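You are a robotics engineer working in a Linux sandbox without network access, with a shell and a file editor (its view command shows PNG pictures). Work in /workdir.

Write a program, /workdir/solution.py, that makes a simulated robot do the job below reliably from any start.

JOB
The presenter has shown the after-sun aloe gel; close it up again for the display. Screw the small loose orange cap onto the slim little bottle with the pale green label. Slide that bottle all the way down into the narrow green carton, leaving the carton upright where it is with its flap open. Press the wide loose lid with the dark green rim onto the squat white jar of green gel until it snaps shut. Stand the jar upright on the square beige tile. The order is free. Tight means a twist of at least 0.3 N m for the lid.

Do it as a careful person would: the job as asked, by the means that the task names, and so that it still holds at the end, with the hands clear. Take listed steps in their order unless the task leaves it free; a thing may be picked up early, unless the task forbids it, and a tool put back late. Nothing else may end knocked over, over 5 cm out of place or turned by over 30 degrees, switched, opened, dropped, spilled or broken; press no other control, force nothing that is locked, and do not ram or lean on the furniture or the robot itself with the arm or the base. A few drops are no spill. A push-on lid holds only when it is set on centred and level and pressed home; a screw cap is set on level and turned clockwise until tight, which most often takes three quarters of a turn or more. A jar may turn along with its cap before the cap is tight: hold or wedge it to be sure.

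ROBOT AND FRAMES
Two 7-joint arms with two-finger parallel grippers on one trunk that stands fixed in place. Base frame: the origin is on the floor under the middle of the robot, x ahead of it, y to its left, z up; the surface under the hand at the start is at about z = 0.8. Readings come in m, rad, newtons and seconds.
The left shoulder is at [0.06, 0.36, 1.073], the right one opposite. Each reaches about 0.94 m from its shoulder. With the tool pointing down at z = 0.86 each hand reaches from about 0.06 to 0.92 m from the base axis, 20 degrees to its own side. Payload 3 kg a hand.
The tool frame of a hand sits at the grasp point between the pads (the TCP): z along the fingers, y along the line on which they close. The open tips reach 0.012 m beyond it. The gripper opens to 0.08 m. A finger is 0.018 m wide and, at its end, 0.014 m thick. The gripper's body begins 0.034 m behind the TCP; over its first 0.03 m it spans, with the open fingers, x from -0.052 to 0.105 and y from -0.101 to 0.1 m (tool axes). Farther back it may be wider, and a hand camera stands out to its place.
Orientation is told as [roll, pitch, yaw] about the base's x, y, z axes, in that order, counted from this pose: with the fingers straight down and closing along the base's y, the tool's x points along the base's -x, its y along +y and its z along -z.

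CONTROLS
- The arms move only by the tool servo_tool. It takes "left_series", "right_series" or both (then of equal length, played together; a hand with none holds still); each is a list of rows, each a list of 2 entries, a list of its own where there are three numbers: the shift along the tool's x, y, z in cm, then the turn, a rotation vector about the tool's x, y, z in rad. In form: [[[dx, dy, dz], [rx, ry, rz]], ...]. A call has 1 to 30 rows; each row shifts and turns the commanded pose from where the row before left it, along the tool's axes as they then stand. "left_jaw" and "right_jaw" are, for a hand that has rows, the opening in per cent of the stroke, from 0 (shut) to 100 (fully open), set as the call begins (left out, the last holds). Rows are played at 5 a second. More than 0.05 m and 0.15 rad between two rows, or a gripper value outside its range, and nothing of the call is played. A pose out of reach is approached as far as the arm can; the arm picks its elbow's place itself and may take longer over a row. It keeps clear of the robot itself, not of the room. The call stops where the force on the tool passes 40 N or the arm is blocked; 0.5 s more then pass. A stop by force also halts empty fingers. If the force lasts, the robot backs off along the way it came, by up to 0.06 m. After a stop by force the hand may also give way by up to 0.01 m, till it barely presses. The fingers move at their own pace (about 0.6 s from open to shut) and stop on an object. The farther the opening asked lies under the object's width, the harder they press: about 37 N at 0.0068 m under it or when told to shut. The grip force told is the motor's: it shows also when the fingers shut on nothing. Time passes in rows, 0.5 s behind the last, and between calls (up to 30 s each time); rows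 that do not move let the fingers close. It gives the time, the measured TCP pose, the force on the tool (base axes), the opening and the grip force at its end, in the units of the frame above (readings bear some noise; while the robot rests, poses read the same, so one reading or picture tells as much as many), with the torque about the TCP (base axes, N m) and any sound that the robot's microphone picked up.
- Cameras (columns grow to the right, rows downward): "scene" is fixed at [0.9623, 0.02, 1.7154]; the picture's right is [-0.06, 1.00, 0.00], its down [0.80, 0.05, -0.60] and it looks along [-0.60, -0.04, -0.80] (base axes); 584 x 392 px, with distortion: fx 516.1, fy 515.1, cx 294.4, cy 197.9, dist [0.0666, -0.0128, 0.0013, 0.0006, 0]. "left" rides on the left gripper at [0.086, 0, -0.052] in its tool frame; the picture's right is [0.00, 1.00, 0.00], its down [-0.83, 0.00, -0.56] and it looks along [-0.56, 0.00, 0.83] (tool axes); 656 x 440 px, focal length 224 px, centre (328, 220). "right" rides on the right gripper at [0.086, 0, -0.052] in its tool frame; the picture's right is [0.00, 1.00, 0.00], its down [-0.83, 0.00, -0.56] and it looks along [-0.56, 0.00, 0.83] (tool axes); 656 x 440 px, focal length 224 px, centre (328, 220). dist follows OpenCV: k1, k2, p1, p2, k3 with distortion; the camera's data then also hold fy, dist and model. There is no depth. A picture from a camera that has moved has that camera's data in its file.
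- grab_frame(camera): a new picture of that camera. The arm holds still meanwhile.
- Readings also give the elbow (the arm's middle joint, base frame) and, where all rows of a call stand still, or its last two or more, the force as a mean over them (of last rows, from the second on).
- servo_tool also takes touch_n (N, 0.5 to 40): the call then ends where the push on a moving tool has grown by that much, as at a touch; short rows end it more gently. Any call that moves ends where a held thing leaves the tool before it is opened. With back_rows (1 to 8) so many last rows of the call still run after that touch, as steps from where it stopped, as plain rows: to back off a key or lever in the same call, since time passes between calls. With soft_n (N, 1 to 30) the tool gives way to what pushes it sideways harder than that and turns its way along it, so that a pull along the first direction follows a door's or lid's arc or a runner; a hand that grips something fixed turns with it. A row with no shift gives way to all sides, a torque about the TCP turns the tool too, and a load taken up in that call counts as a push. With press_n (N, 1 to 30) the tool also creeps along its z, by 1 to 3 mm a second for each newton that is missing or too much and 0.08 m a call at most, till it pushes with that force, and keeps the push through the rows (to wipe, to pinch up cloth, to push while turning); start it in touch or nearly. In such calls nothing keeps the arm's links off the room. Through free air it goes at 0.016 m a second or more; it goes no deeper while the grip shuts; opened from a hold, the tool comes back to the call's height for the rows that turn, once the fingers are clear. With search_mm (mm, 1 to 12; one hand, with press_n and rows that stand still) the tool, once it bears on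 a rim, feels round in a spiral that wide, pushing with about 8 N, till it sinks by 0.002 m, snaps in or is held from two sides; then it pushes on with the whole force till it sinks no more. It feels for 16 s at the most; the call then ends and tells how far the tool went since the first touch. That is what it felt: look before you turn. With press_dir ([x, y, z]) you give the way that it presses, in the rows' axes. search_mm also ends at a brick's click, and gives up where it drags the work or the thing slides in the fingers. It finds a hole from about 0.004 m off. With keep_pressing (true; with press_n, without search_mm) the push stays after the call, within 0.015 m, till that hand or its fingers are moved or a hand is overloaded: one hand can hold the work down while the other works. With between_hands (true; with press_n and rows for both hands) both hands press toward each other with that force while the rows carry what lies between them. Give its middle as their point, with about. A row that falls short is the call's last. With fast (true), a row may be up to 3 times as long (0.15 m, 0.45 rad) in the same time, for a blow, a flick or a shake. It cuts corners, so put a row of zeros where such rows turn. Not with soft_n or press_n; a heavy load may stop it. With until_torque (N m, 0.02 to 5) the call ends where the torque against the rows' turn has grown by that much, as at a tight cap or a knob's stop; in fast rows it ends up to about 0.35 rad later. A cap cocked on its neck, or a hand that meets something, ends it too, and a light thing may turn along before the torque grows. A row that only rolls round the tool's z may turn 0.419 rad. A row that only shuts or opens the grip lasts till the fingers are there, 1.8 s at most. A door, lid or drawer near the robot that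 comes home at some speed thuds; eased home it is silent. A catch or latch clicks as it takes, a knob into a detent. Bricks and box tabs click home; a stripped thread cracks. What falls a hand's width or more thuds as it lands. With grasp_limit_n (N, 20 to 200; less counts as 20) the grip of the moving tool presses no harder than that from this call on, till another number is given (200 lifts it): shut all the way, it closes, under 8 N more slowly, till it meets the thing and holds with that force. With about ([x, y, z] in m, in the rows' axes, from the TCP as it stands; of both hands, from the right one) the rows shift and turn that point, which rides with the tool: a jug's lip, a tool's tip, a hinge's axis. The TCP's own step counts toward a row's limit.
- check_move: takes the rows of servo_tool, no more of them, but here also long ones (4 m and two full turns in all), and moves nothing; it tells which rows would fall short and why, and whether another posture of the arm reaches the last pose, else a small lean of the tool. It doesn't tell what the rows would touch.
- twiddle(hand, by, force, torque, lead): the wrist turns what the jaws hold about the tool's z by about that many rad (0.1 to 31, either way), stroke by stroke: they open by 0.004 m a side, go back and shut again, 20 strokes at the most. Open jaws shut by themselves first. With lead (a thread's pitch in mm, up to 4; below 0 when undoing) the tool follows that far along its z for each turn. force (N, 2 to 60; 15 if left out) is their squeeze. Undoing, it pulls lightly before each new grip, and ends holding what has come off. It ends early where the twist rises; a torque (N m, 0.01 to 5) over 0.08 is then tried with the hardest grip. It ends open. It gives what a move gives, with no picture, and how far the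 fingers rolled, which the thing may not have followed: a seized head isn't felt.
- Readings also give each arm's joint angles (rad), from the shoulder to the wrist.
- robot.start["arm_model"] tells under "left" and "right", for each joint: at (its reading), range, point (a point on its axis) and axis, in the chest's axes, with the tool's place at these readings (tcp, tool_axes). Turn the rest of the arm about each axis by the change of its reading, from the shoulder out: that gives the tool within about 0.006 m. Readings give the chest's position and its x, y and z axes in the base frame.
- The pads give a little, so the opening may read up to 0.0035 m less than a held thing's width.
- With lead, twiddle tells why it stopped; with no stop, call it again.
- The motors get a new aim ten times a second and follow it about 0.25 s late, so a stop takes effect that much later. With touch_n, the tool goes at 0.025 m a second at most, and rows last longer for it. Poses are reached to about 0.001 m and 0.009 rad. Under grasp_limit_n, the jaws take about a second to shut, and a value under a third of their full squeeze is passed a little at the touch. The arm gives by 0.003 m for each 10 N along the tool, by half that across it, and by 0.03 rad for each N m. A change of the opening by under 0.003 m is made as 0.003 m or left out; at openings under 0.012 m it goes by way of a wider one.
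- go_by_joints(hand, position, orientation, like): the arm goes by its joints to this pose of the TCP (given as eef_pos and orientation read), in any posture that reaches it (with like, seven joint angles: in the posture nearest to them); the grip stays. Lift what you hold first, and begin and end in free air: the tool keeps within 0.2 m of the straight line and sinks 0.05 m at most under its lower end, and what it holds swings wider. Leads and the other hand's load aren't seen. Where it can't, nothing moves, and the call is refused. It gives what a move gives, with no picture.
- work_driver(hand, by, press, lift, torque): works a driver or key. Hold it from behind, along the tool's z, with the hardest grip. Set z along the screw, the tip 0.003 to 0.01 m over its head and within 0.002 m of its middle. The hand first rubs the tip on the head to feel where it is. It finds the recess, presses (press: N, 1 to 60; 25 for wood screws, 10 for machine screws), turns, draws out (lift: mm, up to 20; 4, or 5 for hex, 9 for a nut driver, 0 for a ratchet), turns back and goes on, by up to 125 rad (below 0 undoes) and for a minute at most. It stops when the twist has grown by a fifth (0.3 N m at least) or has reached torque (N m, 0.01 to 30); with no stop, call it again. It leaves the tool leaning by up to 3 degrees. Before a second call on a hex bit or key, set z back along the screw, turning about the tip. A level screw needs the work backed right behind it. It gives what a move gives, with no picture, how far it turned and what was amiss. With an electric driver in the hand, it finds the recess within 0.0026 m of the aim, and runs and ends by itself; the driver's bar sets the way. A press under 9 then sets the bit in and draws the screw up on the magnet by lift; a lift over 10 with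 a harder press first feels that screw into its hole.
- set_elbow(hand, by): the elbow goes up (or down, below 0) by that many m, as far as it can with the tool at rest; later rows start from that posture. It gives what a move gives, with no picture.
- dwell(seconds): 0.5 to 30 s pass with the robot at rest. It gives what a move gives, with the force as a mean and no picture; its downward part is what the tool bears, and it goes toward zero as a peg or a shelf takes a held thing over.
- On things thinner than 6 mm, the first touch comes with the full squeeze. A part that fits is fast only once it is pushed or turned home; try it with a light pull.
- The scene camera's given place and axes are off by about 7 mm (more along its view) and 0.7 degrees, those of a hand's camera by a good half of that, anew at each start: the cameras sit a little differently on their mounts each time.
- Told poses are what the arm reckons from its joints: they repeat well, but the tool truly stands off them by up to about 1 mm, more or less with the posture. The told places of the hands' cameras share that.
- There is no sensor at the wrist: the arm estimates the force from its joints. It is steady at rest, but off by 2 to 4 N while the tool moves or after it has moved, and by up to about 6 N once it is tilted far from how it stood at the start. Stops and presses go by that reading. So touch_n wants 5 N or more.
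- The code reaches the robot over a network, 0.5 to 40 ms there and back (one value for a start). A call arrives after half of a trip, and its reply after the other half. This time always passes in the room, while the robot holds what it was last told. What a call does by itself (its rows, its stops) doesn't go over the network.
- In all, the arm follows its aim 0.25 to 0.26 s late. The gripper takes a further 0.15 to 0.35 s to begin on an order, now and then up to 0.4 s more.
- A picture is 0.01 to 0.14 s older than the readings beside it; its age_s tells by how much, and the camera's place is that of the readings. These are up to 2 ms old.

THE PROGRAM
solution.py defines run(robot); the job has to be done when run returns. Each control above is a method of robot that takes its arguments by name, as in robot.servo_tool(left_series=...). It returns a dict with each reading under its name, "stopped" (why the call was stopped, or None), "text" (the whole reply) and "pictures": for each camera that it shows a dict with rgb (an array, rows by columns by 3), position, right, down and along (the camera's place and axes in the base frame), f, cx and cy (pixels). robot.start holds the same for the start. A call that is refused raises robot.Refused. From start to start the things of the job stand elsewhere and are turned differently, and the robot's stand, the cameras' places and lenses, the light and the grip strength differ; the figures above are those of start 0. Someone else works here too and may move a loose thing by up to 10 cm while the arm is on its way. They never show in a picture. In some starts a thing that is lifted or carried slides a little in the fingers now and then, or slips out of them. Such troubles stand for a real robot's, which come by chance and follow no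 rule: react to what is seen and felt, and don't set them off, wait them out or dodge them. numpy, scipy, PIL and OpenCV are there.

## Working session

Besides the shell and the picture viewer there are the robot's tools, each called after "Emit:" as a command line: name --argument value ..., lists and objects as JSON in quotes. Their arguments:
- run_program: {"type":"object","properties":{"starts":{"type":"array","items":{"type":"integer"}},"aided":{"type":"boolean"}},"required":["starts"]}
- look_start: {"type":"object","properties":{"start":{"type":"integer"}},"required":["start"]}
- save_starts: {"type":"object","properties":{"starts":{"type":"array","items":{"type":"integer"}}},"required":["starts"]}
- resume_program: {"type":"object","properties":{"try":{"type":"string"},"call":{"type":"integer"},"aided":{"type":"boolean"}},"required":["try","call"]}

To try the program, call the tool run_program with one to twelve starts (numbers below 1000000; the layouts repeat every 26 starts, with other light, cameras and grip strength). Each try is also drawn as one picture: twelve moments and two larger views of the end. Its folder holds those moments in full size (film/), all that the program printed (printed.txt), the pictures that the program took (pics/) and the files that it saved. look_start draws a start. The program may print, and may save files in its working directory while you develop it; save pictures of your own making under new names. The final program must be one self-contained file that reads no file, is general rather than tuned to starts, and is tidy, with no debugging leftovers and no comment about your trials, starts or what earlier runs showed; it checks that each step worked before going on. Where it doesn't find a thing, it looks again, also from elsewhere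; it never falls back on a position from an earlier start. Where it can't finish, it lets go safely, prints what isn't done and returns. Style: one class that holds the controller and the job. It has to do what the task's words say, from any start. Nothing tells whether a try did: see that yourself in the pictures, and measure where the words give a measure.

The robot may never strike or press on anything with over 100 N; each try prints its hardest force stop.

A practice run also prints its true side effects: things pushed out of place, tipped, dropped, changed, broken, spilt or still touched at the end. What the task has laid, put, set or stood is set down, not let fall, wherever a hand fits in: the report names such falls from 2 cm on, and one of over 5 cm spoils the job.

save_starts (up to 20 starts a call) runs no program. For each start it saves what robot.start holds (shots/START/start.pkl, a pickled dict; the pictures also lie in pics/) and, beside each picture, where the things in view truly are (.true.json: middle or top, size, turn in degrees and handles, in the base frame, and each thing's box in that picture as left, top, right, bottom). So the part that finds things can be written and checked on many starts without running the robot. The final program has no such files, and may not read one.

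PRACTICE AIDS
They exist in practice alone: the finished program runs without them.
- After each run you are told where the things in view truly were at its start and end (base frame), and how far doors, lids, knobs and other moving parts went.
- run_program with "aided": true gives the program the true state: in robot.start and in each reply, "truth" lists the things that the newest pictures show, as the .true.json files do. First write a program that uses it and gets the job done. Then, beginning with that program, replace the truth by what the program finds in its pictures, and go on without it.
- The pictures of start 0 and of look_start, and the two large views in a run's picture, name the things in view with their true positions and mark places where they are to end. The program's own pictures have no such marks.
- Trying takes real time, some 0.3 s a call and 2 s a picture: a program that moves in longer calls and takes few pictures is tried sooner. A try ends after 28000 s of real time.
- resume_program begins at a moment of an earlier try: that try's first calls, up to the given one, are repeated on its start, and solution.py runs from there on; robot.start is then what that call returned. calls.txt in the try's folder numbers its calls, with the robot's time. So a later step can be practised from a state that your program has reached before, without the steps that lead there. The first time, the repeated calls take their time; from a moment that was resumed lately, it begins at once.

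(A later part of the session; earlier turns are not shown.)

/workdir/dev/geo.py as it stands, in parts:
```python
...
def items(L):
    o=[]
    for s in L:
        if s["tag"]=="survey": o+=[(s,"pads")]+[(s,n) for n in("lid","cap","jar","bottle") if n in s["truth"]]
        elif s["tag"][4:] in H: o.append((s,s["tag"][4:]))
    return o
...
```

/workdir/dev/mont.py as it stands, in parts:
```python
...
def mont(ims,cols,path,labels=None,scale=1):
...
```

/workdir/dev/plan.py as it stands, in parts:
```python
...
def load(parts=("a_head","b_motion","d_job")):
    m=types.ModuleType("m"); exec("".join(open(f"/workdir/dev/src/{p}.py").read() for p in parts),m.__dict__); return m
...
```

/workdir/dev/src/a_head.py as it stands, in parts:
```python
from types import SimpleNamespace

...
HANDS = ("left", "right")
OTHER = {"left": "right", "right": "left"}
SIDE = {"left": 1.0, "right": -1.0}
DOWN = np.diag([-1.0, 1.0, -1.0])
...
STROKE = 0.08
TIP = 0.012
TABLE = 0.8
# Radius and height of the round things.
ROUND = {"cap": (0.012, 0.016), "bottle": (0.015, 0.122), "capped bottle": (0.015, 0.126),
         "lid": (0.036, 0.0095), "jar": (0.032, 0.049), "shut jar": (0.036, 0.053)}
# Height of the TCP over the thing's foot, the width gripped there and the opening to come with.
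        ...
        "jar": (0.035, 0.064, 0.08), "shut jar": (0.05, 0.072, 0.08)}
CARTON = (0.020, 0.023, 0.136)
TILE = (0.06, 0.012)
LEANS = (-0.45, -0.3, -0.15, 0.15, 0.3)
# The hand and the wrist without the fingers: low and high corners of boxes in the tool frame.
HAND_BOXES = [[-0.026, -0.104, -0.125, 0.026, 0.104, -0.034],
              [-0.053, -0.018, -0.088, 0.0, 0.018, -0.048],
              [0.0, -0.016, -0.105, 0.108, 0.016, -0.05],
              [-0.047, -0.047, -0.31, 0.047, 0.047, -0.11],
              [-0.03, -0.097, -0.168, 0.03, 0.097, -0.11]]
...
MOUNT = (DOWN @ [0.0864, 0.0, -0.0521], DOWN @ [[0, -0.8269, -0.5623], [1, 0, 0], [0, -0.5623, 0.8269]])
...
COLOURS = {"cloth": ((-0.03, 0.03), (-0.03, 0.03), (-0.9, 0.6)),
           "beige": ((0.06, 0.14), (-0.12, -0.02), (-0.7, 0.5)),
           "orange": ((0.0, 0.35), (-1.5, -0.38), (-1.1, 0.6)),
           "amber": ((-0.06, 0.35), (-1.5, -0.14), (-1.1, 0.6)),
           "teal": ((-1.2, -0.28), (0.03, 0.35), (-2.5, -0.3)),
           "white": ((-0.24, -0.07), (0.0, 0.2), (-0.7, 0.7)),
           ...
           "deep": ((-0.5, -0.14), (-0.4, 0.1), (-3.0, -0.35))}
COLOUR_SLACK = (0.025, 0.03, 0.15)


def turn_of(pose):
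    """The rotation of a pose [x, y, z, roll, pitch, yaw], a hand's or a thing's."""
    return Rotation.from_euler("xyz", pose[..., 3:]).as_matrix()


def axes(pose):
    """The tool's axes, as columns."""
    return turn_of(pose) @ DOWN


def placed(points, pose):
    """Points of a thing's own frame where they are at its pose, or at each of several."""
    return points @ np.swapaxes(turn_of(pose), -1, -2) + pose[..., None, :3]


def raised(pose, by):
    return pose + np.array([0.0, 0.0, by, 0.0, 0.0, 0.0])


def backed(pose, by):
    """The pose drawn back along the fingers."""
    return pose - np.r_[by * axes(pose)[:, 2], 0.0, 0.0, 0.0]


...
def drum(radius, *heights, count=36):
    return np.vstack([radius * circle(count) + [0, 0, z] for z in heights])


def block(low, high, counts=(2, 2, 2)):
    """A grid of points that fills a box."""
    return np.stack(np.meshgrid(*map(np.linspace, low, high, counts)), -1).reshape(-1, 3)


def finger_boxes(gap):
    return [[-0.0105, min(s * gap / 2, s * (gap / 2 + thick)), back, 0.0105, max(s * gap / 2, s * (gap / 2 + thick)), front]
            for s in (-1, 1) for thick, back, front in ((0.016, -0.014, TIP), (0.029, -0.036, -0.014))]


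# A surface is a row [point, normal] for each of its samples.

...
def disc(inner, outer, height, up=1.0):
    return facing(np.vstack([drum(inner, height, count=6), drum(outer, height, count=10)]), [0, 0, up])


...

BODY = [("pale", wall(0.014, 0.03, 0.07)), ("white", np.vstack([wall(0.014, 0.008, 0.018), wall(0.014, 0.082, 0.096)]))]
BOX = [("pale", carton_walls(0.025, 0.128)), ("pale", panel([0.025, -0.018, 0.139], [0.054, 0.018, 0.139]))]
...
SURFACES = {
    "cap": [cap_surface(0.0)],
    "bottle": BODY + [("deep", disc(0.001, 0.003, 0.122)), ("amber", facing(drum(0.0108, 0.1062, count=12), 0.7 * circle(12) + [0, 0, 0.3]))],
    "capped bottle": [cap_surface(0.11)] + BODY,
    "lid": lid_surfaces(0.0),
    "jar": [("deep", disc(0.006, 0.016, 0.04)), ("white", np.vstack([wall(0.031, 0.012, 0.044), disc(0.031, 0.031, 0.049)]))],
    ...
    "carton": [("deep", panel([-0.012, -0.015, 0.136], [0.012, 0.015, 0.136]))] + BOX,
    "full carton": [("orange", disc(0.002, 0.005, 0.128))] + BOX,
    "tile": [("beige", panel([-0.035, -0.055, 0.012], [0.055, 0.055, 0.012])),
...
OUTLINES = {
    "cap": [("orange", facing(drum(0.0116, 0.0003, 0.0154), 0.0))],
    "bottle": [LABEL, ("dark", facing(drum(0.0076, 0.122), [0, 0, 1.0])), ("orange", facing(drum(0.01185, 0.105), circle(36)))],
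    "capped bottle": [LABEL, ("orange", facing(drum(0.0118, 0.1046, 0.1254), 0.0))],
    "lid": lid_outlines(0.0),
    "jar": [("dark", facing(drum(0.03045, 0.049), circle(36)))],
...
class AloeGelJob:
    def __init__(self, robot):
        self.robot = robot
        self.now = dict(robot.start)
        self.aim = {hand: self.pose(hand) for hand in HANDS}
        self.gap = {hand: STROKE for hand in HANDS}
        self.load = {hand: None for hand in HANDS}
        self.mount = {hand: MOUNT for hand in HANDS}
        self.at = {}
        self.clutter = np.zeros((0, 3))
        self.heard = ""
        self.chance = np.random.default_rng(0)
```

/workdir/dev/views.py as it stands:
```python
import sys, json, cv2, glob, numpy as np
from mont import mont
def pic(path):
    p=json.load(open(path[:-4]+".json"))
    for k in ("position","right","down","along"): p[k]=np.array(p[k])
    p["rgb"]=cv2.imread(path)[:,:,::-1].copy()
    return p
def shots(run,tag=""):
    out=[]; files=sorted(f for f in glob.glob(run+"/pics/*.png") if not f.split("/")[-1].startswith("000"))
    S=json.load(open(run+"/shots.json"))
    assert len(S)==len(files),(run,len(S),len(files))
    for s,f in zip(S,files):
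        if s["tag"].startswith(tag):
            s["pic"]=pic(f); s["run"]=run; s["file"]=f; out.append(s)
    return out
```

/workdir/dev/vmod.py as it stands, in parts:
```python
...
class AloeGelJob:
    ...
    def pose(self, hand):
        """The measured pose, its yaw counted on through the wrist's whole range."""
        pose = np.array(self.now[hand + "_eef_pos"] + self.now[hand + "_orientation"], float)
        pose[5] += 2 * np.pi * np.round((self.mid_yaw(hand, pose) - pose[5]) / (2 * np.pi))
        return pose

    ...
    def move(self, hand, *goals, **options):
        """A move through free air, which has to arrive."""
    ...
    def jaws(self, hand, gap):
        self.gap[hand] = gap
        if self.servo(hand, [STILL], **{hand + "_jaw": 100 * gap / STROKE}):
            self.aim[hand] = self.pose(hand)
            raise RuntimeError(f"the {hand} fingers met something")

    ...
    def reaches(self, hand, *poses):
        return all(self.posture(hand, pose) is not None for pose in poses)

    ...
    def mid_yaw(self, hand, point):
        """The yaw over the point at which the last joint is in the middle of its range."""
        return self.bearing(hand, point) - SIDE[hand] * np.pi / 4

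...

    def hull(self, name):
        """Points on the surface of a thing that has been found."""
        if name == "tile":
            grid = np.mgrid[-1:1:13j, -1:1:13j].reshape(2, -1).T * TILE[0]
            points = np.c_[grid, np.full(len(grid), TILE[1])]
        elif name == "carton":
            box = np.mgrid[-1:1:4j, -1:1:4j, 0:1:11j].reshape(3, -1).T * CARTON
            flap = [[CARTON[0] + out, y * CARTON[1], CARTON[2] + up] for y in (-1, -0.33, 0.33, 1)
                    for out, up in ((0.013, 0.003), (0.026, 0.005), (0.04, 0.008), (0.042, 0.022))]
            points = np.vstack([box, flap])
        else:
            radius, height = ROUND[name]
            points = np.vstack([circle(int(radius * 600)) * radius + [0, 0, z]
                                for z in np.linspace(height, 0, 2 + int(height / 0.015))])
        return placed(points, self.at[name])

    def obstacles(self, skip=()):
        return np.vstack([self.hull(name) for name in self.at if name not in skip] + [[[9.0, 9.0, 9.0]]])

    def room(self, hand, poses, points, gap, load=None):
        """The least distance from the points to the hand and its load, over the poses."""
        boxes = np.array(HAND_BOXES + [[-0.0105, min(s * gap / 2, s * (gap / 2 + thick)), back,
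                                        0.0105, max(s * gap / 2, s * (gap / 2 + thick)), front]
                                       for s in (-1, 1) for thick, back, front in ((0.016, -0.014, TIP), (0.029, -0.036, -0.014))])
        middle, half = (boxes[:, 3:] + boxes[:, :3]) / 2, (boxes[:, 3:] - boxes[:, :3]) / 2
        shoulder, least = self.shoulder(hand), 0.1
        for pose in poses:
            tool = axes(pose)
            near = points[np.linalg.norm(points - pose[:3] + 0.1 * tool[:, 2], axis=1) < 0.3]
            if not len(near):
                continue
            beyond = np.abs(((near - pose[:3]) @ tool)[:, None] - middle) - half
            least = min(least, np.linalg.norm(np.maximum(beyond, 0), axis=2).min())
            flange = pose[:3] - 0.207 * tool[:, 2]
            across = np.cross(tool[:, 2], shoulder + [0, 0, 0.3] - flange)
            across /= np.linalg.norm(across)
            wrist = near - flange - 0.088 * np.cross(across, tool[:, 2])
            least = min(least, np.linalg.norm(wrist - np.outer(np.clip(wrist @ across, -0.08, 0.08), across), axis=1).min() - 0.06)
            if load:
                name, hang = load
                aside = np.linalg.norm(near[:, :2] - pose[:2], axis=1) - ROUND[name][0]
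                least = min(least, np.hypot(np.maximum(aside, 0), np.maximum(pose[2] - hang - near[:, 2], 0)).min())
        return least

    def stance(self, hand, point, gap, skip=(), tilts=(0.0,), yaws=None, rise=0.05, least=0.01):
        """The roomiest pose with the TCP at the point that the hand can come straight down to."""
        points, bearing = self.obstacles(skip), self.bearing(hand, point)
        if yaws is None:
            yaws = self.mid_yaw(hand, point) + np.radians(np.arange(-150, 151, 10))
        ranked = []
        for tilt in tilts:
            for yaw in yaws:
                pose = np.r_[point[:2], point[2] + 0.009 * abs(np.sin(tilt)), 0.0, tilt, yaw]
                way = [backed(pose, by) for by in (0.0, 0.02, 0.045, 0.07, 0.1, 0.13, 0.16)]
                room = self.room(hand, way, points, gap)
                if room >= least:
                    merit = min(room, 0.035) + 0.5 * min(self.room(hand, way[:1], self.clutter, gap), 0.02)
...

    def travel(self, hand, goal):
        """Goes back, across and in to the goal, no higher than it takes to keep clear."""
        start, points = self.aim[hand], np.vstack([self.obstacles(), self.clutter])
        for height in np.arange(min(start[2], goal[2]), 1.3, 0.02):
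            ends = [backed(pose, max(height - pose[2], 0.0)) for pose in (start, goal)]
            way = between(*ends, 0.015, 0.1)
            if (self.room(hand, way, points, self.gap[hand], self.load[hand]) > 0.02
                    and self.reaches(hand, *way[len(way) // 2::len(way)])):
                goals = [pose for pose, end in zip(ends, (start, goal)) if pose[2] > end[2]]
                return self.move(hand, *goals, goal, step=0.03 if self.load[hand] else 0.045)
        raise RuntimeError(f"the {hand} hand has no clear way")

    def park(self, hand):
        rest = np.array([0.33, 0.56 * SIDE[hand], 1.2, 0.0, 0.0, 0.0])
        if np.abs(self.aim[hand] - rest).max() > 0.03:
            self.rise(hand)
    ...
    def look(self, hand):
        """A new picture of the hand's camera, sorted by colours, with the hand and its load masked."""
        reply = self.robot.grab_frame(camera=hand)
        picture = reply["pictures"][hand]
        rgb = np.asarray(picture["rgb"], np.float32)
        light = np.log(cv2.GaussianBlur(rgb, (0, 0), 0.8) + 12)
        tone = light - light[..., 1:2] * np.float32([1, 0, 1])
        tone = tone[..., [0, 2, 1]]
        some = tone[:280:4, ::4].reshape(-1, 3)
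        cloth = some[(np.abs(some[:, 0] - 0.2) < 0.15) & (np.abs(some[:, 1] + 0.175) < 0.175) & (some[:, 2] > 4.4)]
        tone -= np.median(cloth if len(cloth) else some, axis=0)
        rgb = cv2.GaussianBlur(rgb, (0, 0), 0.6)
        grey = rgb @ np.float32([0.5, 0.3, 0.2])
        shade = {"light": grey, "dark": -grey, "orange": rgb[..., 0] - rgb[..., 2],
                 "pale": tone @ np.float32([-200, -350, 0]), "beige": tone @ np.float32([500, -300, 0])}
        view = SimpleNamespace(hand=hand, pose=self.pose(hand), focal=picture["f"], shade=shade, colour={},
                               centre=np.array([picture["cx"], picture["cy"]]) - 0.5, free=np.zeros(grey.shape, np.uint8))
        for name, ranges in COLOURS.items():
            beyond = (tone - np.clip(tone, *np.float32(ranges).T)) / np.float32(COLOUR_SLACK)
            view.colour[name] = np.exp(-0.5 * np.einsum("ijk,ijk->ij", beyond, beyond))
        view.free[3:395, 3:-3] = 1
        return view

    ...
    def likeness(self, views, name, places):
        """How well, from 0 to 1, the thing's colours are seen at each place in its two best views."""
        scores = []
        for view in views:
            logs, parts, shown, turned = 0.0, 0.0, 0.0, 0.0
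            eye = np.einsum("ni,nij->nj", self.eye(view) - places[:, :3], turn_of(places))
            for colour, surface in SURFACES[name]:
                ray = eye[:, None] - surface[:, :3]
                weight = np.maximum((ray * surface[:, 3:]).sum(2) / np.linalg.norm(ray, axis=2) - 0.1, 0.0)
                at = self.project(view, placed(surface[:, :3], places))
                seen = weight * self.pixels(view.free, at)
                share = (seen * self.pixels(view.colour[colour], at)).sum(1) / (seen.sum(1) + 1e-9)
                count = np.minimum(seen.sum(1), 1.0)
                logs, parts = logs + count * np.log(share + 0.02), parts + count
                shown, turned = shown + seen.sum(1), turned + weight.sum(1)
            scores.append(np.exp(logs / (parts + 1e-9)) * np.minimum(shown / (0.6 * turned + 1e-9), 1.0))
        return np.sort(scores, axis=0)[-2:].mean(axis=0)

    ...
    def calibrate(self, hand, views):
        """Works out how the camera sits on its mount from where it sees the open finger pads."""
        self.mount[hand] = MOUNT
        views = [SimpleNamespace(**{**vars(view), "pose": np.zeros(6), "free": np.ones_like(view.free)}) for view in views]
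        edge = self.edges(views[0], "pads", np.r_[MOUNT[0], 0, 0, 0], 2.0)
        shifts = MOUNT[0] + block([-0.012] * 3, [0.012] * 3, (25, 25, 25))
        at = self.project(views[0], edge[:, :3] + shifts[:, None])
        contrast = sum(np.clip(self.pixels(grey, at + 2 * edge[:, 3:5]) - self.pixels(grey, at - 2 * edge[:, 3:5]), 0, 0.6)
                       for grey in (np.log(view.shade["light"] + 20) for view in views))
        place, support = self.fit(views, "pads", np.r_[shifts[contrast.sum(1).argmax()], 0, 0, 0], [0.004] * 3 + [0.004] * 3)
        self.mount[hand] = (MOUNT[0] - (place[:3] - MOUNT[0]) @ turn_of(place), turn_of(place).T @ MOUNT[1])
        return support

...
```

```bash
cd /workdir/dev && python - <<'E'
h=open("src/a_head.py").read()
h=h.replace("from types import SimpleNamespace","from itertools import combinations\nfrom types import SimpleNamespace")
h=h.replace('''CARTON = (0.020''','''# The top part of a thing that has been closed, and the height of its foot.
TOP = {"capped bottle": ("cap", 0.11), "shut jar": ("lid", 0.0445)}
CARTON = (0.020''')
h=h.replace("LEANS = (-0.45, -0.3, -0.15, 0.15, 0.3)","LEANS = (-0.45, -0.3, -0.15, 0.15, 0.3)\nSTEEP = (0.8,)")
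h=h.replace("COLOUR_SLACK = (0.025, 0.03, 0.15)\n","COLOUR_SLACK = (0.025, 0.03, 0.15)\nSURE = 0.5\n")
h=h.replace('''BODY = [("pale"''','''CARTON_SOLIDS = [block([-CARTON[0], -CARTON[1], 0.0], CARTON, (4, 4, 11)),
                 np.array([[CARTON[0] + out, y, CARTON[2] + up] for y in np.linspace(-CARTON[1], CARTON[1], 4)
                           for out, up in ((0.0, 0.0), (0.013, 0.003), (0.026, 0.005), (0.04, 0.008), (0.042, 0.022))])]
# Points all over the convex parts of each thing.
SOLIDS = {name: [drum(radius, *np.linspace(0, height, 2 + int(height / 0.015)), count=6 + int(radius * 450))]
          for name, (radius, height) in ROUND.items()}
SOLIDS.update({"carton": CARTON_SOLIDS, "full carton": CARTON_SOLIDS,
               "tile": [block([-TILE[0], -TILE[0], TILE[1]], [TILE[0], TILE[0], TILE[1]], (13, 13, 1))]})
BODY = [("pale"''')
h=h.replace('''        self.heard = ""
''','''        self.heard = ""
        self.begun = set()
        self.made_fast = set()
        self.upset = False
''')
h=h.replace("self.mount = {hand: MOUNT for hand in HANDS}","self.mount = {}")
open("src/a_head.py","w").write(h)

m=open("src/b_motion.py").read()
a=m.index("    def hull(self, name)"); b=m.index("    def travel(")
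m=m[:a]+'''    def obstacles(self, skip=()):
        return np.vstack([placed(solid, self.at[name]) for name in self.at if name not in skip for solid in SOLIDS[name]]
                         + [np.zeros((0, 3))])

    def room(self, hand, poses, points, gap, laden=False):
        """The least distance of the hand, and of its load if laden, from the points and the table."""
        boxes = HAND_BOXES + finger_boxes(gap)
        if laden and self.load[hand]:
            name, grip = self.load[hand]
            solid = placed(SOLIDS[name][0], grip) @ DOWN
            boxes = boxes + [np.r_[solid.min(axis=0), solid.max(axis=0)]]
        boxes = np.array(boxes)
        middle, half = (boxes[:, 3:] + boxes[:, :3]) / 2, (boxes[:, 3:] - boxes[:, :3]) / 2
        shoulder, least = self.shoulder(hand), 0.1
        for pose in poses:
            tool = axes(pose)
            lowest = pose[2] + middle @ tool[2] - half @ np.abs(tool[2])
            least = min(least, lowest[:len(HAND_BOXES)].min() - TABLE)
            near = points[np.linalg.norm(points - pose[:3] + 0.1 * tool[:, 2], axis=1) < 0.3]
            if not len(near):
                continue
            beyond = np.abs(((near - pose[:3]) @ tool)[:, None] - middle) - half
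            least = min(least, np.linalg.norm(np.maximum(beyond, 0), axis=2).min())
            flange = pose[:3] - 0.207 * tool[:, 2]
            across = np.cross(tool[:, 2], shoulder + [0, 0, 0.3] - flange)
            across /= np.linalg.norm(across)
            wrist = near - flange - 0.088 * np.cross(across, tool[:, 2])
            wrist -= np.outer(np.clip(wrist @ across, -0.08, 0.08), across)
            least = min(least, np.linalg.norm(wrist, axis=1).min() - 0.06)
        return least

    def stance(self, hand, point, gap, skip=(), leans=(0.0,), yaws=None, rise=0.05, least=0.01, laden=False):
        """The roomiest pose with the TCP at the point that the hand can come straight in to, or None."""
        points, bearing, middle = self.obstacles(skip), self.bearing(hand, point), self.mid_yaw(hand, point)
        yaws = middle + np.radians(np.arange(-150, 151, 10)) if yaws is None else middle + wrapped(np.array(yaws) - middle)
        ranked = []
        for lean in leans:
            for yaw in yaws[np.abs(yaws - middle) < 2.7]:
                pose = np.r_[point[:2], point[2] + TIP * (np.cos(lean) - 1) + 0.0105 * abs(np.sin(lean)), 0.0, lean, yaw]
                way = [backed(pose, by) for by in (0.0, 0.02, 0.045, 0.07, 0.1, 0.13, 0.16)]
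                room = self.room(hand, way, points, gap, laden)
                if room >= least:
                    merit = min(room, 0.035) + 0.5 * min(self.room(hand, way[:1], self.clutter, gap, laden), 0.02)
                    ranked.append((0.003 * abs(yaw - bearing) + 0.03 * abs(lean) - merit, pose))
        ranked.sort(key=lambda entry: entry[0])
        return next((pose for _, pose in ranked[:40] if self.reaches(hand, pose, backed(pose, rise))), None)

'''+m[b:]
m=m.replace("self.room(hand, way, points, self.gap[hand], self.load[hand]) > 0.02","self.room(hand, way, points, self.gap[hand], laden=True) > 0.02")
m=m.replace('''        pose[5] += 2 * np.pi * np.round((self.mid_yaw(hand, pose) - pose[5]) / (2 * np.pi))
''','''        middle = self.mid_yaw(hand, pose)
        pose[5] = middle + wrapped(pose[5] - middle)
''')
open("src/b_motion.py","w").write(m)
h=open("src/a_head.py").read()
h=h.replace("def raised(pose, by):",'''def wrapped(angle):
    return (angle + np.pi) % (2 * np.pi) - np.pi


def raised(pose, by):''')
open("src/a_head.py","w").write(h)
E
cat > src/c_vision.py <<'E'

    # ---- Seeing ----

    def look(self, hand):
        """A new picture of the hand's camera, sorted by colours that are judged against the cloth's."""
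        picture = self.robot.grab_frame(camera=hand)["pictures"][hand]
        rgb = np.asarray(picture["rgb"], np.float32)
        red, green, blue = cv2.split(np.log(cv2.GaussianBlur(rgb, (0, 0), 0.8) + 12))
        tone = np.dstack([red - green, blue - green, green])
        some = tone[:280:4, ::4].reshape(-1, 3)
        cloth = some[np.all((some > [0.05, -0.35, 4.4]) & (some < [0.35, 0.0, 6.0]), axis=1)]
        tone -= np.median(cloth if len(cloth) else some, axis=0)
        colour = {}
        for name, ranges in COLOURS.items():
            beyond = (tone - np.clip(tone, *np.float32(ranges).T)) / np.float32(COLOUR_SLACK)
            colour[name] = np.exp(-0.5 * np.einsum("ijk,ijk->ij", beyond, beyond))
        rgb = cv2.GaussianBlur(rgb, (0, 0), 0.6)
        grey = rgb @ np.float32([0.5, 0.3, 0.2])
        shade = {"light": grey, "dark": -grey, "orange": rgb[..., 0] - rgb[..., 2],
                 "pale": tone @ np.float32([-200, -350, 0]), "beige": tone @ np.float32([500, -300, 0])}
        free = np.zeros(grey.shape, np.uint8)
        free[3:-45, 3:-3] = 1
        view = SimpleNamespace(pose=self.pose(hand), mount=MOUNT, focal=picture["f"], colour=colour, shade=shade,
                               centre=np.array([picture["cx"], picture["cy"]]) - 0.5, free=free)
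        if hand not in self.mount:
            self.mount[hand] = self.calibrate(view)
        view.mount = self.mount[hand]
        return masked(view, [placed(block(box[:3], box[3:]) @ DOWN, view.pose) for box in finger_boxes(self.opening(hand))])

    def calibrate(self, view):
        """Works out how the camera sits on its mount from where it sees the open finger pads."""
        view = altered(view, pose=np.zeros(6))
        edges = self.edges(view, "pads", np.r_[MOUNT[0], 0, 0, 0], 2.0)
        shifts = MOUNT[0] + block([-0.012] * 3, [0.012] * 3, (25, 25, 25))
        at, grey = project(view, edges[:, :3] + shifts[:, None]), np.log(view.shade["light"] + 20)
        contrast = np.clip(pixels(grey, at + 2 * edges[:, 3:5]) - pixels(grey, at - 2 * edges[:, 3:5]), 0, 0.6)
        place, support = self.fit([view], "pads", np.r_[shifts[contrast.sum(1).argmax()], 0, 0, 0], 0.004 * np.eye(6))
        return MOUNT[0] - (place[:3] - MOUNT[0]) @ turn_of(place), turn_of(place).T @ MOUNT[1]

    def likeness(self, views, name, places):
        """How well, from 0 to 1, the thing's colours are seen at each place in its two best views."""
        scores, turns = [], turn_of(places)
        for view in views:
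            logs = parts = shown = turned = 0.0
            camera = np.einsum("ni,nij->nj", eye(view) - places[:, :3], turns)
            for colour, surface in SURFACES[name]:
                ray = camera[:, None] - surface[:, :3]
                weight = np.maximum((ray * surface[:, 3:]).sum(2) / np.linalg.norm(ray, axis=2) - 0.1, 0.0)
                at = project(view, surface[:, :3] @ turns.swapaxes(1, 2) + places[:, None, :3])
                seen = weight * pixels(view.free, at)
                share = (seen * pixels(view.colour[colour], at)).sum(1) / (seen.sum(1) + 1e-9)
                count = np.minimum(seen.sum(1), 1.0)
                logs, parts = logs + count * np.log(share + 0.02), parts + count
                shown, turned = shown + seen.sum(1), turned + weight.sum(1)
            scores.append(np.exp(logs / (parts + 1e-9)) * np.minimum(shown / (0.6 * turned + 1e-9), 1.0))
        return np.sort(scores, axis=0)[-2:].mean(axis=0)

    def edges(self, view, name, place, reach):
        """Rows of: a point on the thing's outline, its normal in the picture, the edge along that, its strength."""
        found = []
        for shade, corners in OUTLINES[name]:
            at = project(view, placed(corners[:, :3], place))
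            shown = (((eye(view) - place[:3]) @ turn_of(place) - corners[:, :3]) * corners[:, 3:]).sum(1) >= 0
            ring = cv2.convexHull(at.astype(np.float32), returnPoints=False)[:, 0]
            points, normals = [np.zeros((0, 3))], [np.zeros((0, 2))]
            for a, b in zip(ring, np.roll(ring, -1)):
                length = np.linalg.norm(at[b] - at[a])
                if 0.3 < length < 1000 and (shown[a] or shown[b]):
                    shares = (np.arange(1 + length // 3)[:, None] + 0.5) / (1 + length // 3)
                    points.append(corners[a, :3] + shares * (corners[b] - corners[a])[:3])
                    normals.append(np.ones_like(shares) * (at[b] - at[a])[::-1] * [1, -1] / length)
            points, normals = np.vstack(points), np.vstack(normals)
            at, steps = project(view, placed(points, place)), np.arange(-reach - 1, reach + 1.1, 0.5)
            line = at[:, None] + steps[:, None] * normals[:, None]
            profile = map_coordinates(view.shade[shade], [line[..., 1], line[..., 0]], order=1, mode="nearest")
            drop, steps = np.maximum(profile[:, :-2] - profile[:, 2:], 1e-3), steps[1:-1]
            peak = np.argmax(drop * np.exp(-0.5 * (steps / reach) ** 2), axis=1)
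            near = drop ** 2 * (np.abs(np.arange(len(steps)) - peak[:, None]) <= 2)
            edge = (at * normals).sum(1) + near @ steps / near.sum(1)
            strength = np.clip(np.sqrt(near.max(1)) / 16 - 0.2, 0.0, 1.0)
            found.append(np.c_[points, normals, edge, strength][pixels(view.free, at) > 0])
        return np.vstack(found)

    def fit(self, views, name, place, ways):
        """Fits the outlines to the edges by changing the place in these ways, each of a likely size.

        Gives the place, and the share of the outlines that edges bear out."""
        def misses(step):
            return np.concatenate([(project(view, placed(rows[:, :3], place + step @ ways)) * rows[:, 3:5]).sum(1) - rows[:, 5]
                                   for view, rows in zip(views, edges)])

        step = np.zeros(len(ways))
        for reach in (5.0, 3.0, 2.0):
            edges = [self.edges(view, name, place + step @ ways, reach) for view in views]
            strength = np.vstack(edges)[:, 6]
            step = least_squares(lambda step: np.r_[misses(step) * strength, 2 * step], step, loss="cauchy", ftol=1e-4).x
        return place + step @ ways, (strength * np.exp(-0.5 * misses(step) ** 2)).sum() / (len(strength) + 1)

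    def judge(self, views, name, place, ways):
        place, support = self.fit(views, name, place, np.array(ways))
        return self.likeness(views, name, place[None])[0] * np.sqrt(support), place

    def search(self, views, name, rest, reach):
        """Score and place of the best match within that reach in x and y, resting as in the place given."""
        colour, surface = SURFACES[name][0]
        key = np.array([0.0, 0.0, surface[:, 2].mean()])
        half = np.r_[reach * np.ones(2), 0.0]
        spots = placed(key, rest) + block(-half, half, (half / 0.002).astype(int) + 1)
        hits = sum(pixels(view.colour[colour] * view.free, project(view, spots)) > 0.4 for view in views)
        if not hits.any():
            return 0.0, rest
        turns = name not in ROUND or 0 < rest[4] < np.pi
        spots = self.chance.choice(spots, min(hits.sum() * (2 + 8 * turns), 2500), p=hits ** 2 / (hits ** 2).sum())
        tries = np.c_[spots, np.tile(rest[3:], (len(spots), 1))]
        tries[1::2, 5] += turns * self.chance.uniform(-np.pi, np.pi, len(tries) // 2)
        for scatter in (0.006, 0.004, 0.002, 0.001, 0.0):
            places = np.c_[tries[:, :3] - turn_of(tries) @ key, tries[:, 3:]]
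            best = np.argsort(-self.likeness(views, name, places))[:40]
            nudges = self.chance.normal(size=(8, len(best), 6)) * scatter * [1, 1, 0, 0, 0, 30 * turns]
            tries = np.vstack([tries[best], *(tries[best] + nudges)])
        return self.judge(views, name, places[best[0]], np.diag([0.004, 0.004, 0, 0, 0, 0.1])[[0, 1] + [5] * turns])

    def rests(self, name):
        """Where a thing may rest, on the table or the tile, with the reach; after a mishap also fallen over."""
        grounds = [([0.575, 0.0, TABLE], np.array([0.325, 0.52]))]
        if "tile" in self.at and name in ROUND:
            grounds.append((self.at["tile"][:3] + [0, 0, TILE[1]], TILE[0]))
        stands = [(0.0, 0.0)]
        if self.upset and name in ("cap", "bottle", "capped bottle", "shut jar"):
            stands += [(ROUND[name][0], np.pi / 2)] + [(ROUND[name][1], np.pi)] * (name == "cap")
        return [(raised(np.r_[ground, 0.0, pitch, 0.0], up), reach) for ground, reach in grounds for up, pitch in stands]

    def find_things(self, views):
        """Finds the things of the job anew and maps the rest; gives the names of those not found."""
        self.at, missing = {}, []
        for name, *closed in (("tile",), ("carton", "full carton"), ("bottle", "capped bottle"),
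                              ("jar", "shut jar"), ("lid",), ("cap",)):
            if any(name in PARTS.get(whole, ()) for whole in self.at):
                continue
            score, place, found = max(((*self.search(views, shape, *rest), shape)
                                       for shape in [name, *self.begun.intersection(closed)]
                                       for rest in self.rests(shape)), key=lambda match: match[0])
            if score < SURE:
                missing.append(name)
                continue
            self.at[found] = place
            if found != "tile":
                views = [masked(view, [placed(solid, place) for solid in SOLIDS[found]]) for view in views]
        cells = block([0.2, -0.55, TABLE], [0.92, 0.55, TABLE], (73, 111, 1))
        seen = sum(pixels(view.free, project(view, cells)) for view in views)
        bare = sum(pixels(view.free * np.maximum(view.colour["cloth"], view.colour["beige"]), project(view, cells)) for view in views)
        taken = binary_opening((bare < 0.25 * seen).reshape(111, 73), np.ones((2, 2))).ravel()
        self.clutter = cells[taken] + [0, 0, 0.025]
        return missing

    def survey(self):
        """Looks the table over with both hands' cameras, from more places while something is missing."""
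        views = []
        for x, z, pitch, ys in ((0.55, 1.13, 0.35, (0.3, 0.06)), (0.66, 1.1, 0.2, (0.2,)), (0.45, 1.1, 0.6, (0.18,))):
            for hand in HANDS:
                self.park(OTHER[hand])
                self.park(hand)
                self.jaws(hand, STROKE)
                for y in ys:
                    self.move(hand, np.array([x, y * SIDE[hand], z, 0.0, pitch, 0.0]))
                    views.append(self.look(hand))
            self.park(hand)
            if not self.find_things(views):
                return

    def observe(self, hand, needed=None):
        """Looks at the hand's load and at all that is in view; the needed thing has to be there."""
        view = self.look(hand)
        if self.load[hand]:
            self.inspect(hand, altered(view, pose=np.zeros(6)))
            view = masked(view, [placed(SOLIDS[self.load[hand][0]][0], self.held(hand, view.pose))])
        for name, place in self.at.items():
            score, found = self.search([view], name, place, 0.012)
            if score < SURE + 0.1:
                score, found = max((score, found), self.search([view], name, place, 0.12), key=lambda match: match[0])
            if name == needed and score < SURE:
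                raise RuntimeError(f"the {name} is not where it was")
            if name == needed or (score > SURE + 0.1 and np.linalg.norm((found - place)[:2]) > 0.015):
                self.at[name] = found

    def inspect(self, hand, view):
        """Measures how the load sits in the fingers, and sees whether all of it came along."""
        name, grip = self.load[hand]
        options = [(name, grip)]
        if name in TOP:
            options.append((TOP[name][0], np.r_[placed(np.array([0.0, 0.0, TOP[name][1]]), grip)[0], grip[3:]]))
        for part, place in options:
            swings = [np.r_[np.cross(turn, place[:3]), turn] for turn in np.diag([0.01, 0.02, 0.0])[:2]]
            score, place = self.judge([view], part, place, [*np.diag([0.002, 0.001, 0.0005, 0, 0, 0])[:3], *swings])
            if score > SURE:
                self.load[hand] = (part, place)
                if part != name:
                    raise RuntimeError(f"only the {part} came along")
                return
        raise RuntimeError(f"the {name} does not sit well in the fingers")
E
python - <<'E'
h=open("/workdir/dev/src/a_head.py").read()
h=h.replace('''# A surface is a row''','''def altered(view, **changes):
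    return SimpleNamespace(**{**vars(view), **changes})


def eye(view):
    return placed(view.mount[0], view.pose)[0]


def project(view, points):
    local = (points - eye(view)) @ (turn_of(view.pose) @ view.mount[1])
    return view.focal * local[..., :2] / np.maximum(local[..., 2:], 1e-3) + view.centre


def pixels(image, at):
    """The image's values at these points; beyond it, those of its border."""
    at = np.clip(at + 0.5, 0, np.array(image.shape[::-1]) - 1).astype(int)
    return image[at[..., 1], at[..., 0]]


def masked(view, solids):
    """The view less what these convex solids cover."""
    free = view.free.copy()
    for points in solids:
        outline = cv2.convexHull(np.clip(project(view, points), -3000, 3000).round().astype(np.int32))
        cv2.fillConvexPoly(free, outline, 0)
        cv2.polylines(free, [outline], True, 0, 4)
    return altered(view, free=free)


# A surface is a row''')
h=h.replace('''CARTON = (0.020''','''PARTS = {"capped bottle": ("cap",), "shut jar": ("lid",), "full carton": ("bottle", "cap")}
CARTON = (0.020''',1)
open("/workdir/dev/src/a_head.py","w").write(h)
E
cat > vt.py <<'E'
import sys, glob, time, numpy as np, cv2, os
from views import *
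src="".join(open("src/"+f).read() for f in ("a_head.py","b_motion.py","c_vision.py","d_job.py"))
if not os.path.exists("vmod.py") or open("vmod.py").read()!=src: open("vmod.py","w").write(src)
import vmod; from vmod import *
class Fake:
    def __init__(s): s.start={h+k:[0,0,0] for h in HANDS for k in("_eef_pos","_orientation")}
    def grab_frame(s,camera): return {"pictures":{camera:s.pic}}
class V(AloeGelJob):
    def __init__(s): s.P={h:np.zeros(6) for h in HANDS}; s.O={}; super().__init__(Fake())
    def pose(s,h): return s.P[h].copy()
    def opening(s,h): return s.O[h]
    def set(s,shot): s.robot.pic=shot["pic"]; h=shot["cam"]; s.P[h]=np.array(shot["pose"]); s.O[h]=shot["opening"]; return h
    def view(s,shot): v=s.look(s.set(shot)); v.shot=shot; return v
def true(shot,n):
    t=shot["truth"][{"capped bottle":"bottle","shut jar":"jar","full carton":"carton"}.get(n,n)]
    z=t["centre"][2]-t["size"][2]/2
    return np.array([*t["centre"][:2],.8 if abs(z-.8)<.0015 else z,0,0,np.radians(t["yaw"]+90)])
RUNS=sorted(glob.glob("/workdir/runs/009*")+glob.glob("/workdir/runs/010*"))
def setup(r):
    A=shots(r); j=V(); return j,A,[j.view(s) for s in A if s["tag"]=="survey"][:4]
E
cat > t2.py <<'E'
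from vt import *
R={}
def add(k,*v): R.setdefault(k,[]).append(np.concatenate([np.ravel(x) for x in v]))
for r in RUNS[int(sys.argv[1])::int(sys.argv[2])]:
    j,A,vs=setup(r); last={}
    for s in A[4:]:
        t=s["tag"]
        if t[:3] not in("pin","hel"): continue
        v=j.view(s); n=t.split(" ",1)[1]; h=s["cam"]; Y=turn_of(v.pose*[1,1,1,0,0,1]); j.load[h]=None
        if s["load"]:
            ln=s["load"][0]; base={"capped bottle":"bottle","shut jar":"jar"}.get(ln,ln)
            if s["truth"][base]["tilt"]>3 or (ln=="capped bottle" and t[0]=="h" and last.get("cb",0)==2): 
                last["cb"]=3; continue
            if ln=="capped bottle" and t[0]=="h": last["cb"]=last.get("cb",0)+1
            tg=np.r_[(true(s,ln)[:3]-v.pose[:3])@turn_of(v.pose),0,0,0]; j.load[h]=(ln,np.array([0,0,-s["load"][1],0,-v.pose[4]*(abs(v.pose[4])>.1),0]))
            j0=j.judge; sc=[]; j.judge=lambda *a: (sc.append(j0(*a)),sc[-1])[1]
            try: j.inspect(h,altered(v,pose=np.zeros(6)))
            except RuntimeError as e: print(r[-5:],t,e,[round(x[0],2) for x in sc])
            j.judge=j0; g=sc[0][1]
            c=placed(np.array([0,0,ROUND[ln][1]/2]),g)[0]; ct=(np.array(s["truth"][base]["centre"])-v.pose[:3])@turn_of(v.pose)
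            if t[0]=="h": add(t,sc[0][0],1e3*(c-ct),np.degrees(g[3:5]))
            v=masked(v,[placed(SOLIDS[ln][0],np.r_[placed(g[:3],v.pose)[0],0,0,0])])
        if t[0]=="p":
            tr=true(s,n); sc_,p=j.search([v],n,tr+[.003,-.003,0,0,0,0],.012); key=t+(" low" if n=="jar" and s["load"] and v.pose[2]<.9 else "")
            add(key,sc_,1e3*(p-tr)[:3]@Y)
            if s["load"] and n!="tile": add(key+" rel",sc_,1e3*((p-tr)[:3]@Y-(c-ct)))
for k,v in sorted(R.items()): v=np.array(v); print(k,len(v),"score",np.percentile(v[:,0],[0,10,50]).round(2),"mean",v[:,1:].mean(0).round(2),"sd",v[:,1:].std(0).round(2),"max",np.abs(v[:,1:]).max(0).round(1))
E
time python t2.py 0 1
```

```text
Traceback (most recent call last):
  File "/workdir/dev/t2.py", line 24, in <module>
    tr=true(s,n); sc_,p=j.search([v],n,tr+[.003,-.003,0,0,0,0],.012); key=t+(" low" if n=="jar" and s["load"] and v.pose[2]<.9 else "")
                        ~~~~~~~~^^^^^^^^^^^^^^^^^^^^^^^^^^^^^^^^^^^^
  File "/workdir/dev/vmod.py", line 532, in search
    return self.judge(views, name, places[best[0]], np.diag([0.004, 0.004, 0, 0, 0, 0.1])[[0, 1] + [5] * turns])
                                                                                                   ~~~~^~~~~~~
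TypeError: can't multiply sequence by non-int of type 'numpy.bool'

real	0m2.300s
user	0m2.060s
sys	0m0.344s
```

```bash
cd /workdir/dev && sed -i 's/\[\[0, 1\] + \[5\] \* turns\])/[[0, 1, 5] if turns else [0, 1]])/' src/c_vision.py && time python t2.py 0 1
```

```text
art11 held bottle the bottle does not sit well in the fingers [np.float64(0.08)]
tart2 pin jar the lid does not sit well in the fingers [np.float64(0.0)]
tart2 held lid the lid does not sit well in the fingers [np.float64(0.0)]
tart9 held jar the jar does not sit well in the fingers [np.float64(0.2)]
t1060 held bottle the bottle does not sit well in the fingers [np.float64(0.0)]
held bottle 7 score [0.   0.05 0.84] mean [ 2.05  0.   -1.82  0.02  0.73] sd [25.15  0.64  5.04  0.26 11.66] max [55.6  0.8 12.7  0.5 25.6]
held cap 20 score [0.73 0.77 0.96] mean [ 0.31  0.07 -0.19 -0.    0.75] sd [0.63 0.4  0.34 0.01 4.89] max [ 2.4  1.1  1.3  0.  21.9]
held capped bottle 50 score [0.63 0.71 0.84] mean [ 0.07 -0.09  1.8   0.06 -0.11] sd [0.56 0.41 0.55 0.52 0.38] max [1.5 1.  3.2 2.6 1.1]
held jar 2 score [0.2  0.28 0.57] mean [ 9.46  0.04 -1.43  0.03 12.99] sd [ 9.2   0.03  1.47  0.   12.55] max [18.7  0.1  2.9  0.  25.5]
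held lid 14 score [0.   0.83 0.93] mean [14.24 -0.62  7.94  0.05 -0.06] sd [50.4   1.79 28.74  0.23  0.26] max [196.    6.8 111.6   0.5   0.5]
held shut jar 11 score [0.76 0.8  0.97] mean [0.24 0.12 0.94 0.06 0.02] sd [0.4  0.46 0.36 0.25 0.31] max [1.  1.1 1.4 0.4 0.5]
pin bottle 58 score [0.79 0.87 0.9 ] mean [-0.02 -0.03  0.  ] sd [0.56 0.32 0.  ] max [1.5 0.8 0. ]
pin bottle rel 51 score [0.79 0.88 0.9 ] mean [ 0.11 -0.01 -0.14] sd [0.7  0.38 0.43] max [1.9 0.8 1.1]
pin cap 20 score [0.18 0.19 0.98] mean [-1.74 -0.1   0.  ] sd [3.87 0.54 0.  ] max [12.   1.2  0. ]
pin carton 16 score [0.59 0.66 0.73] mean [-0.03 -0.06  0.  ] sd [0.85 0.54 0.  ] max [1.7 1.3 0. ]
pin carton rel 16 score [0.59 0.66 0.73] mean [-0.55  0.06 -1.3 ] sd [0.59 0.58 0.48] max [1.7 1.2 2.1]
pin jar 16 score [0.75 0.92 0.97] mean [-0.22  0.17  0.  ] sd [0.55 0.69 0.  ] max [1.4 2.4 0. ]
pin jar low 8 score [0.23 0.27 0.32] mean [-8.79 -1.85  0.  ] sd [1.73 5.17 0.  ] max [11.   8.5  0. ]
pin jar low rel 8 score [0.23 0.27 0.32] mean [-8.95 -1.72 -0.03] sd [1.64 4.61 0.5 ] max [11.   7.4  1. ]
pin jar rel 14 score [0.92 0.95 0.98] mean [-14.39   0.79  -7.91] sd [50.55  1.78 28.75] max [196.7   6.9 111.6]
pin lid 14 score [0.74 0.8  0.87] mean [0.2  0.11 0.  ] sd [0.82 0.48 0.  ] max [2.1 0.8 0. ]
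pin tile 11 score [0. 0. 0.] mean [ 1.86 -2.25  0.  ] sd [2.31 2.03 0.  ] max [4.2 4.2 0. ]
real	0m54.452s
user	0m51.880s
sys	0m2.432s
```

```bash
cd /workdir/dev && cat > t3.py <<'E'
from vt import *
ims=[];lab=[]
for r in RUNS:
    j,A,vs=setup(r)
    for s in A:
        if s["tag"] in("pin cap","pin carton"):
            n=s["tag"][4:]
            v=j.view(s); tr=true(s,n); sc,p=j.search([v],n,tr,.012)
            if sc<.6 and n=="cap" or (n=="carton" and len([l for l in lab if "cart" in l])<2):
                im=s["pic"]["rgb"].copy(); im[v.free==0]//=2
                cv2.polylines(im,[cv2.convexHull(project(v,placed(SOLIDS[n][0],tr)).astype(np.int32))],True,(255,0,0))
                ims.append(im[40:400,130:530]); lab.append(f"{r[-5:]} {n} {sc:.2f} {np.round(v.pose[3:],2)}")
mont(ims,3,"v/a.png",lab)
E
python t3.py
```

```text
(no output)
```

View /workdir/dev/v/a.png

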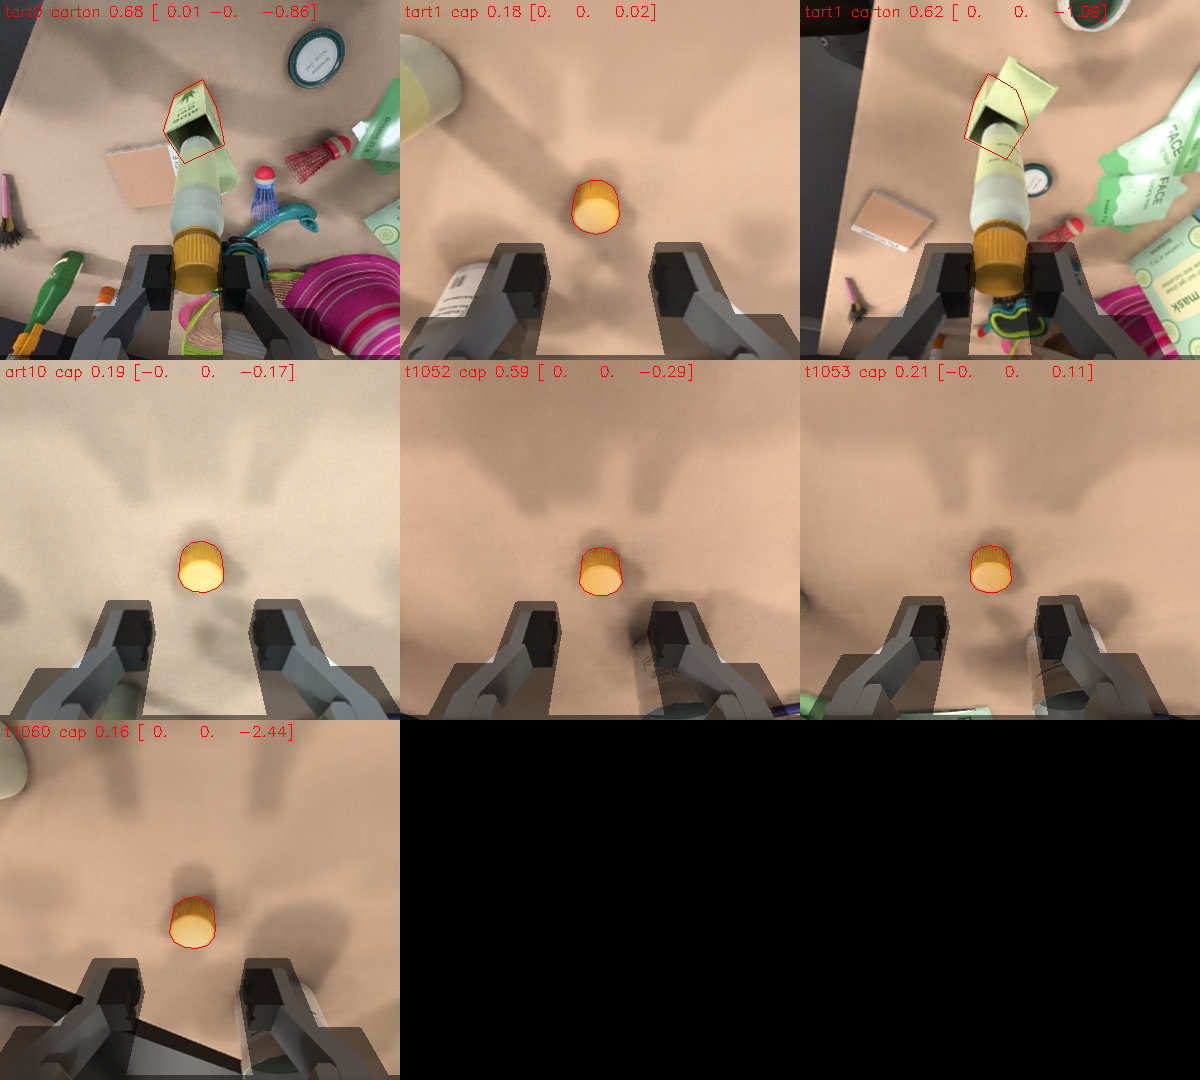

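```bash
cd /workdir/dev && cat > t3.py <<'E'
from vt import *
out=[]
for r in RUNS:
    j,A,vs=setup(r)
    for s in A:
        if s["tag"] in("pin cap","held cap","survey") and "cap" in s["truth"]:
            v=j.view(s); tr=true(s,"cap")
            red,g,b=cv2.split(np.log(cv2.GaussianBlur(s["pic"]["rgb"].astype(np.float32),(0,0),.8)+12)); tone=np.dstack([red-g,b-g,g]); tone-=np.median(tone[v.colour["cloth"]>.9],0)
            at=project(v,placed(disc(.003,.008,.016)[:,:3],tr))
            if pixels(v.free,at).all() and pixels(v.colour["amber"]+v.colour["beige"]+v.colour["cloth"],at).mean()>.0: out.append(np.r_[np.median([pixels(tone[...,k],at) for k in range(3)],1),s["tag"]=="survey"])
o=np.array(out); o=o[o[:,3]==0]; print(o[np.argsort(-o[:,1])][:12].round(2))
E
python t3.py
```

```text
[[-0.01 -0.22  0.2   0.  ]
 [-0.03 -0.25  0.21  0.  ]
 [ 0.02 -0.27  0.13  0.  ]
 [ 0.05 -0.28  0.11  0.  ]
 [ 0.03 -0.31 -0.09  0.  ]
 [ 0.04 -0.32  0.13  0.  ]
 [ 0.05 -0.42  0.14  0.  ]
 [ 0.07 -0.43  0.11  0.  ]
 [ 0.08 -0.48 -0.02  0.  ]
 [ 0.13 -0.55 -0.65  0.  ]
 [ 0.07 -0.56  0.11  0.  ]
 [ 0.12 -0.56 -0.49  0.  ]]
```

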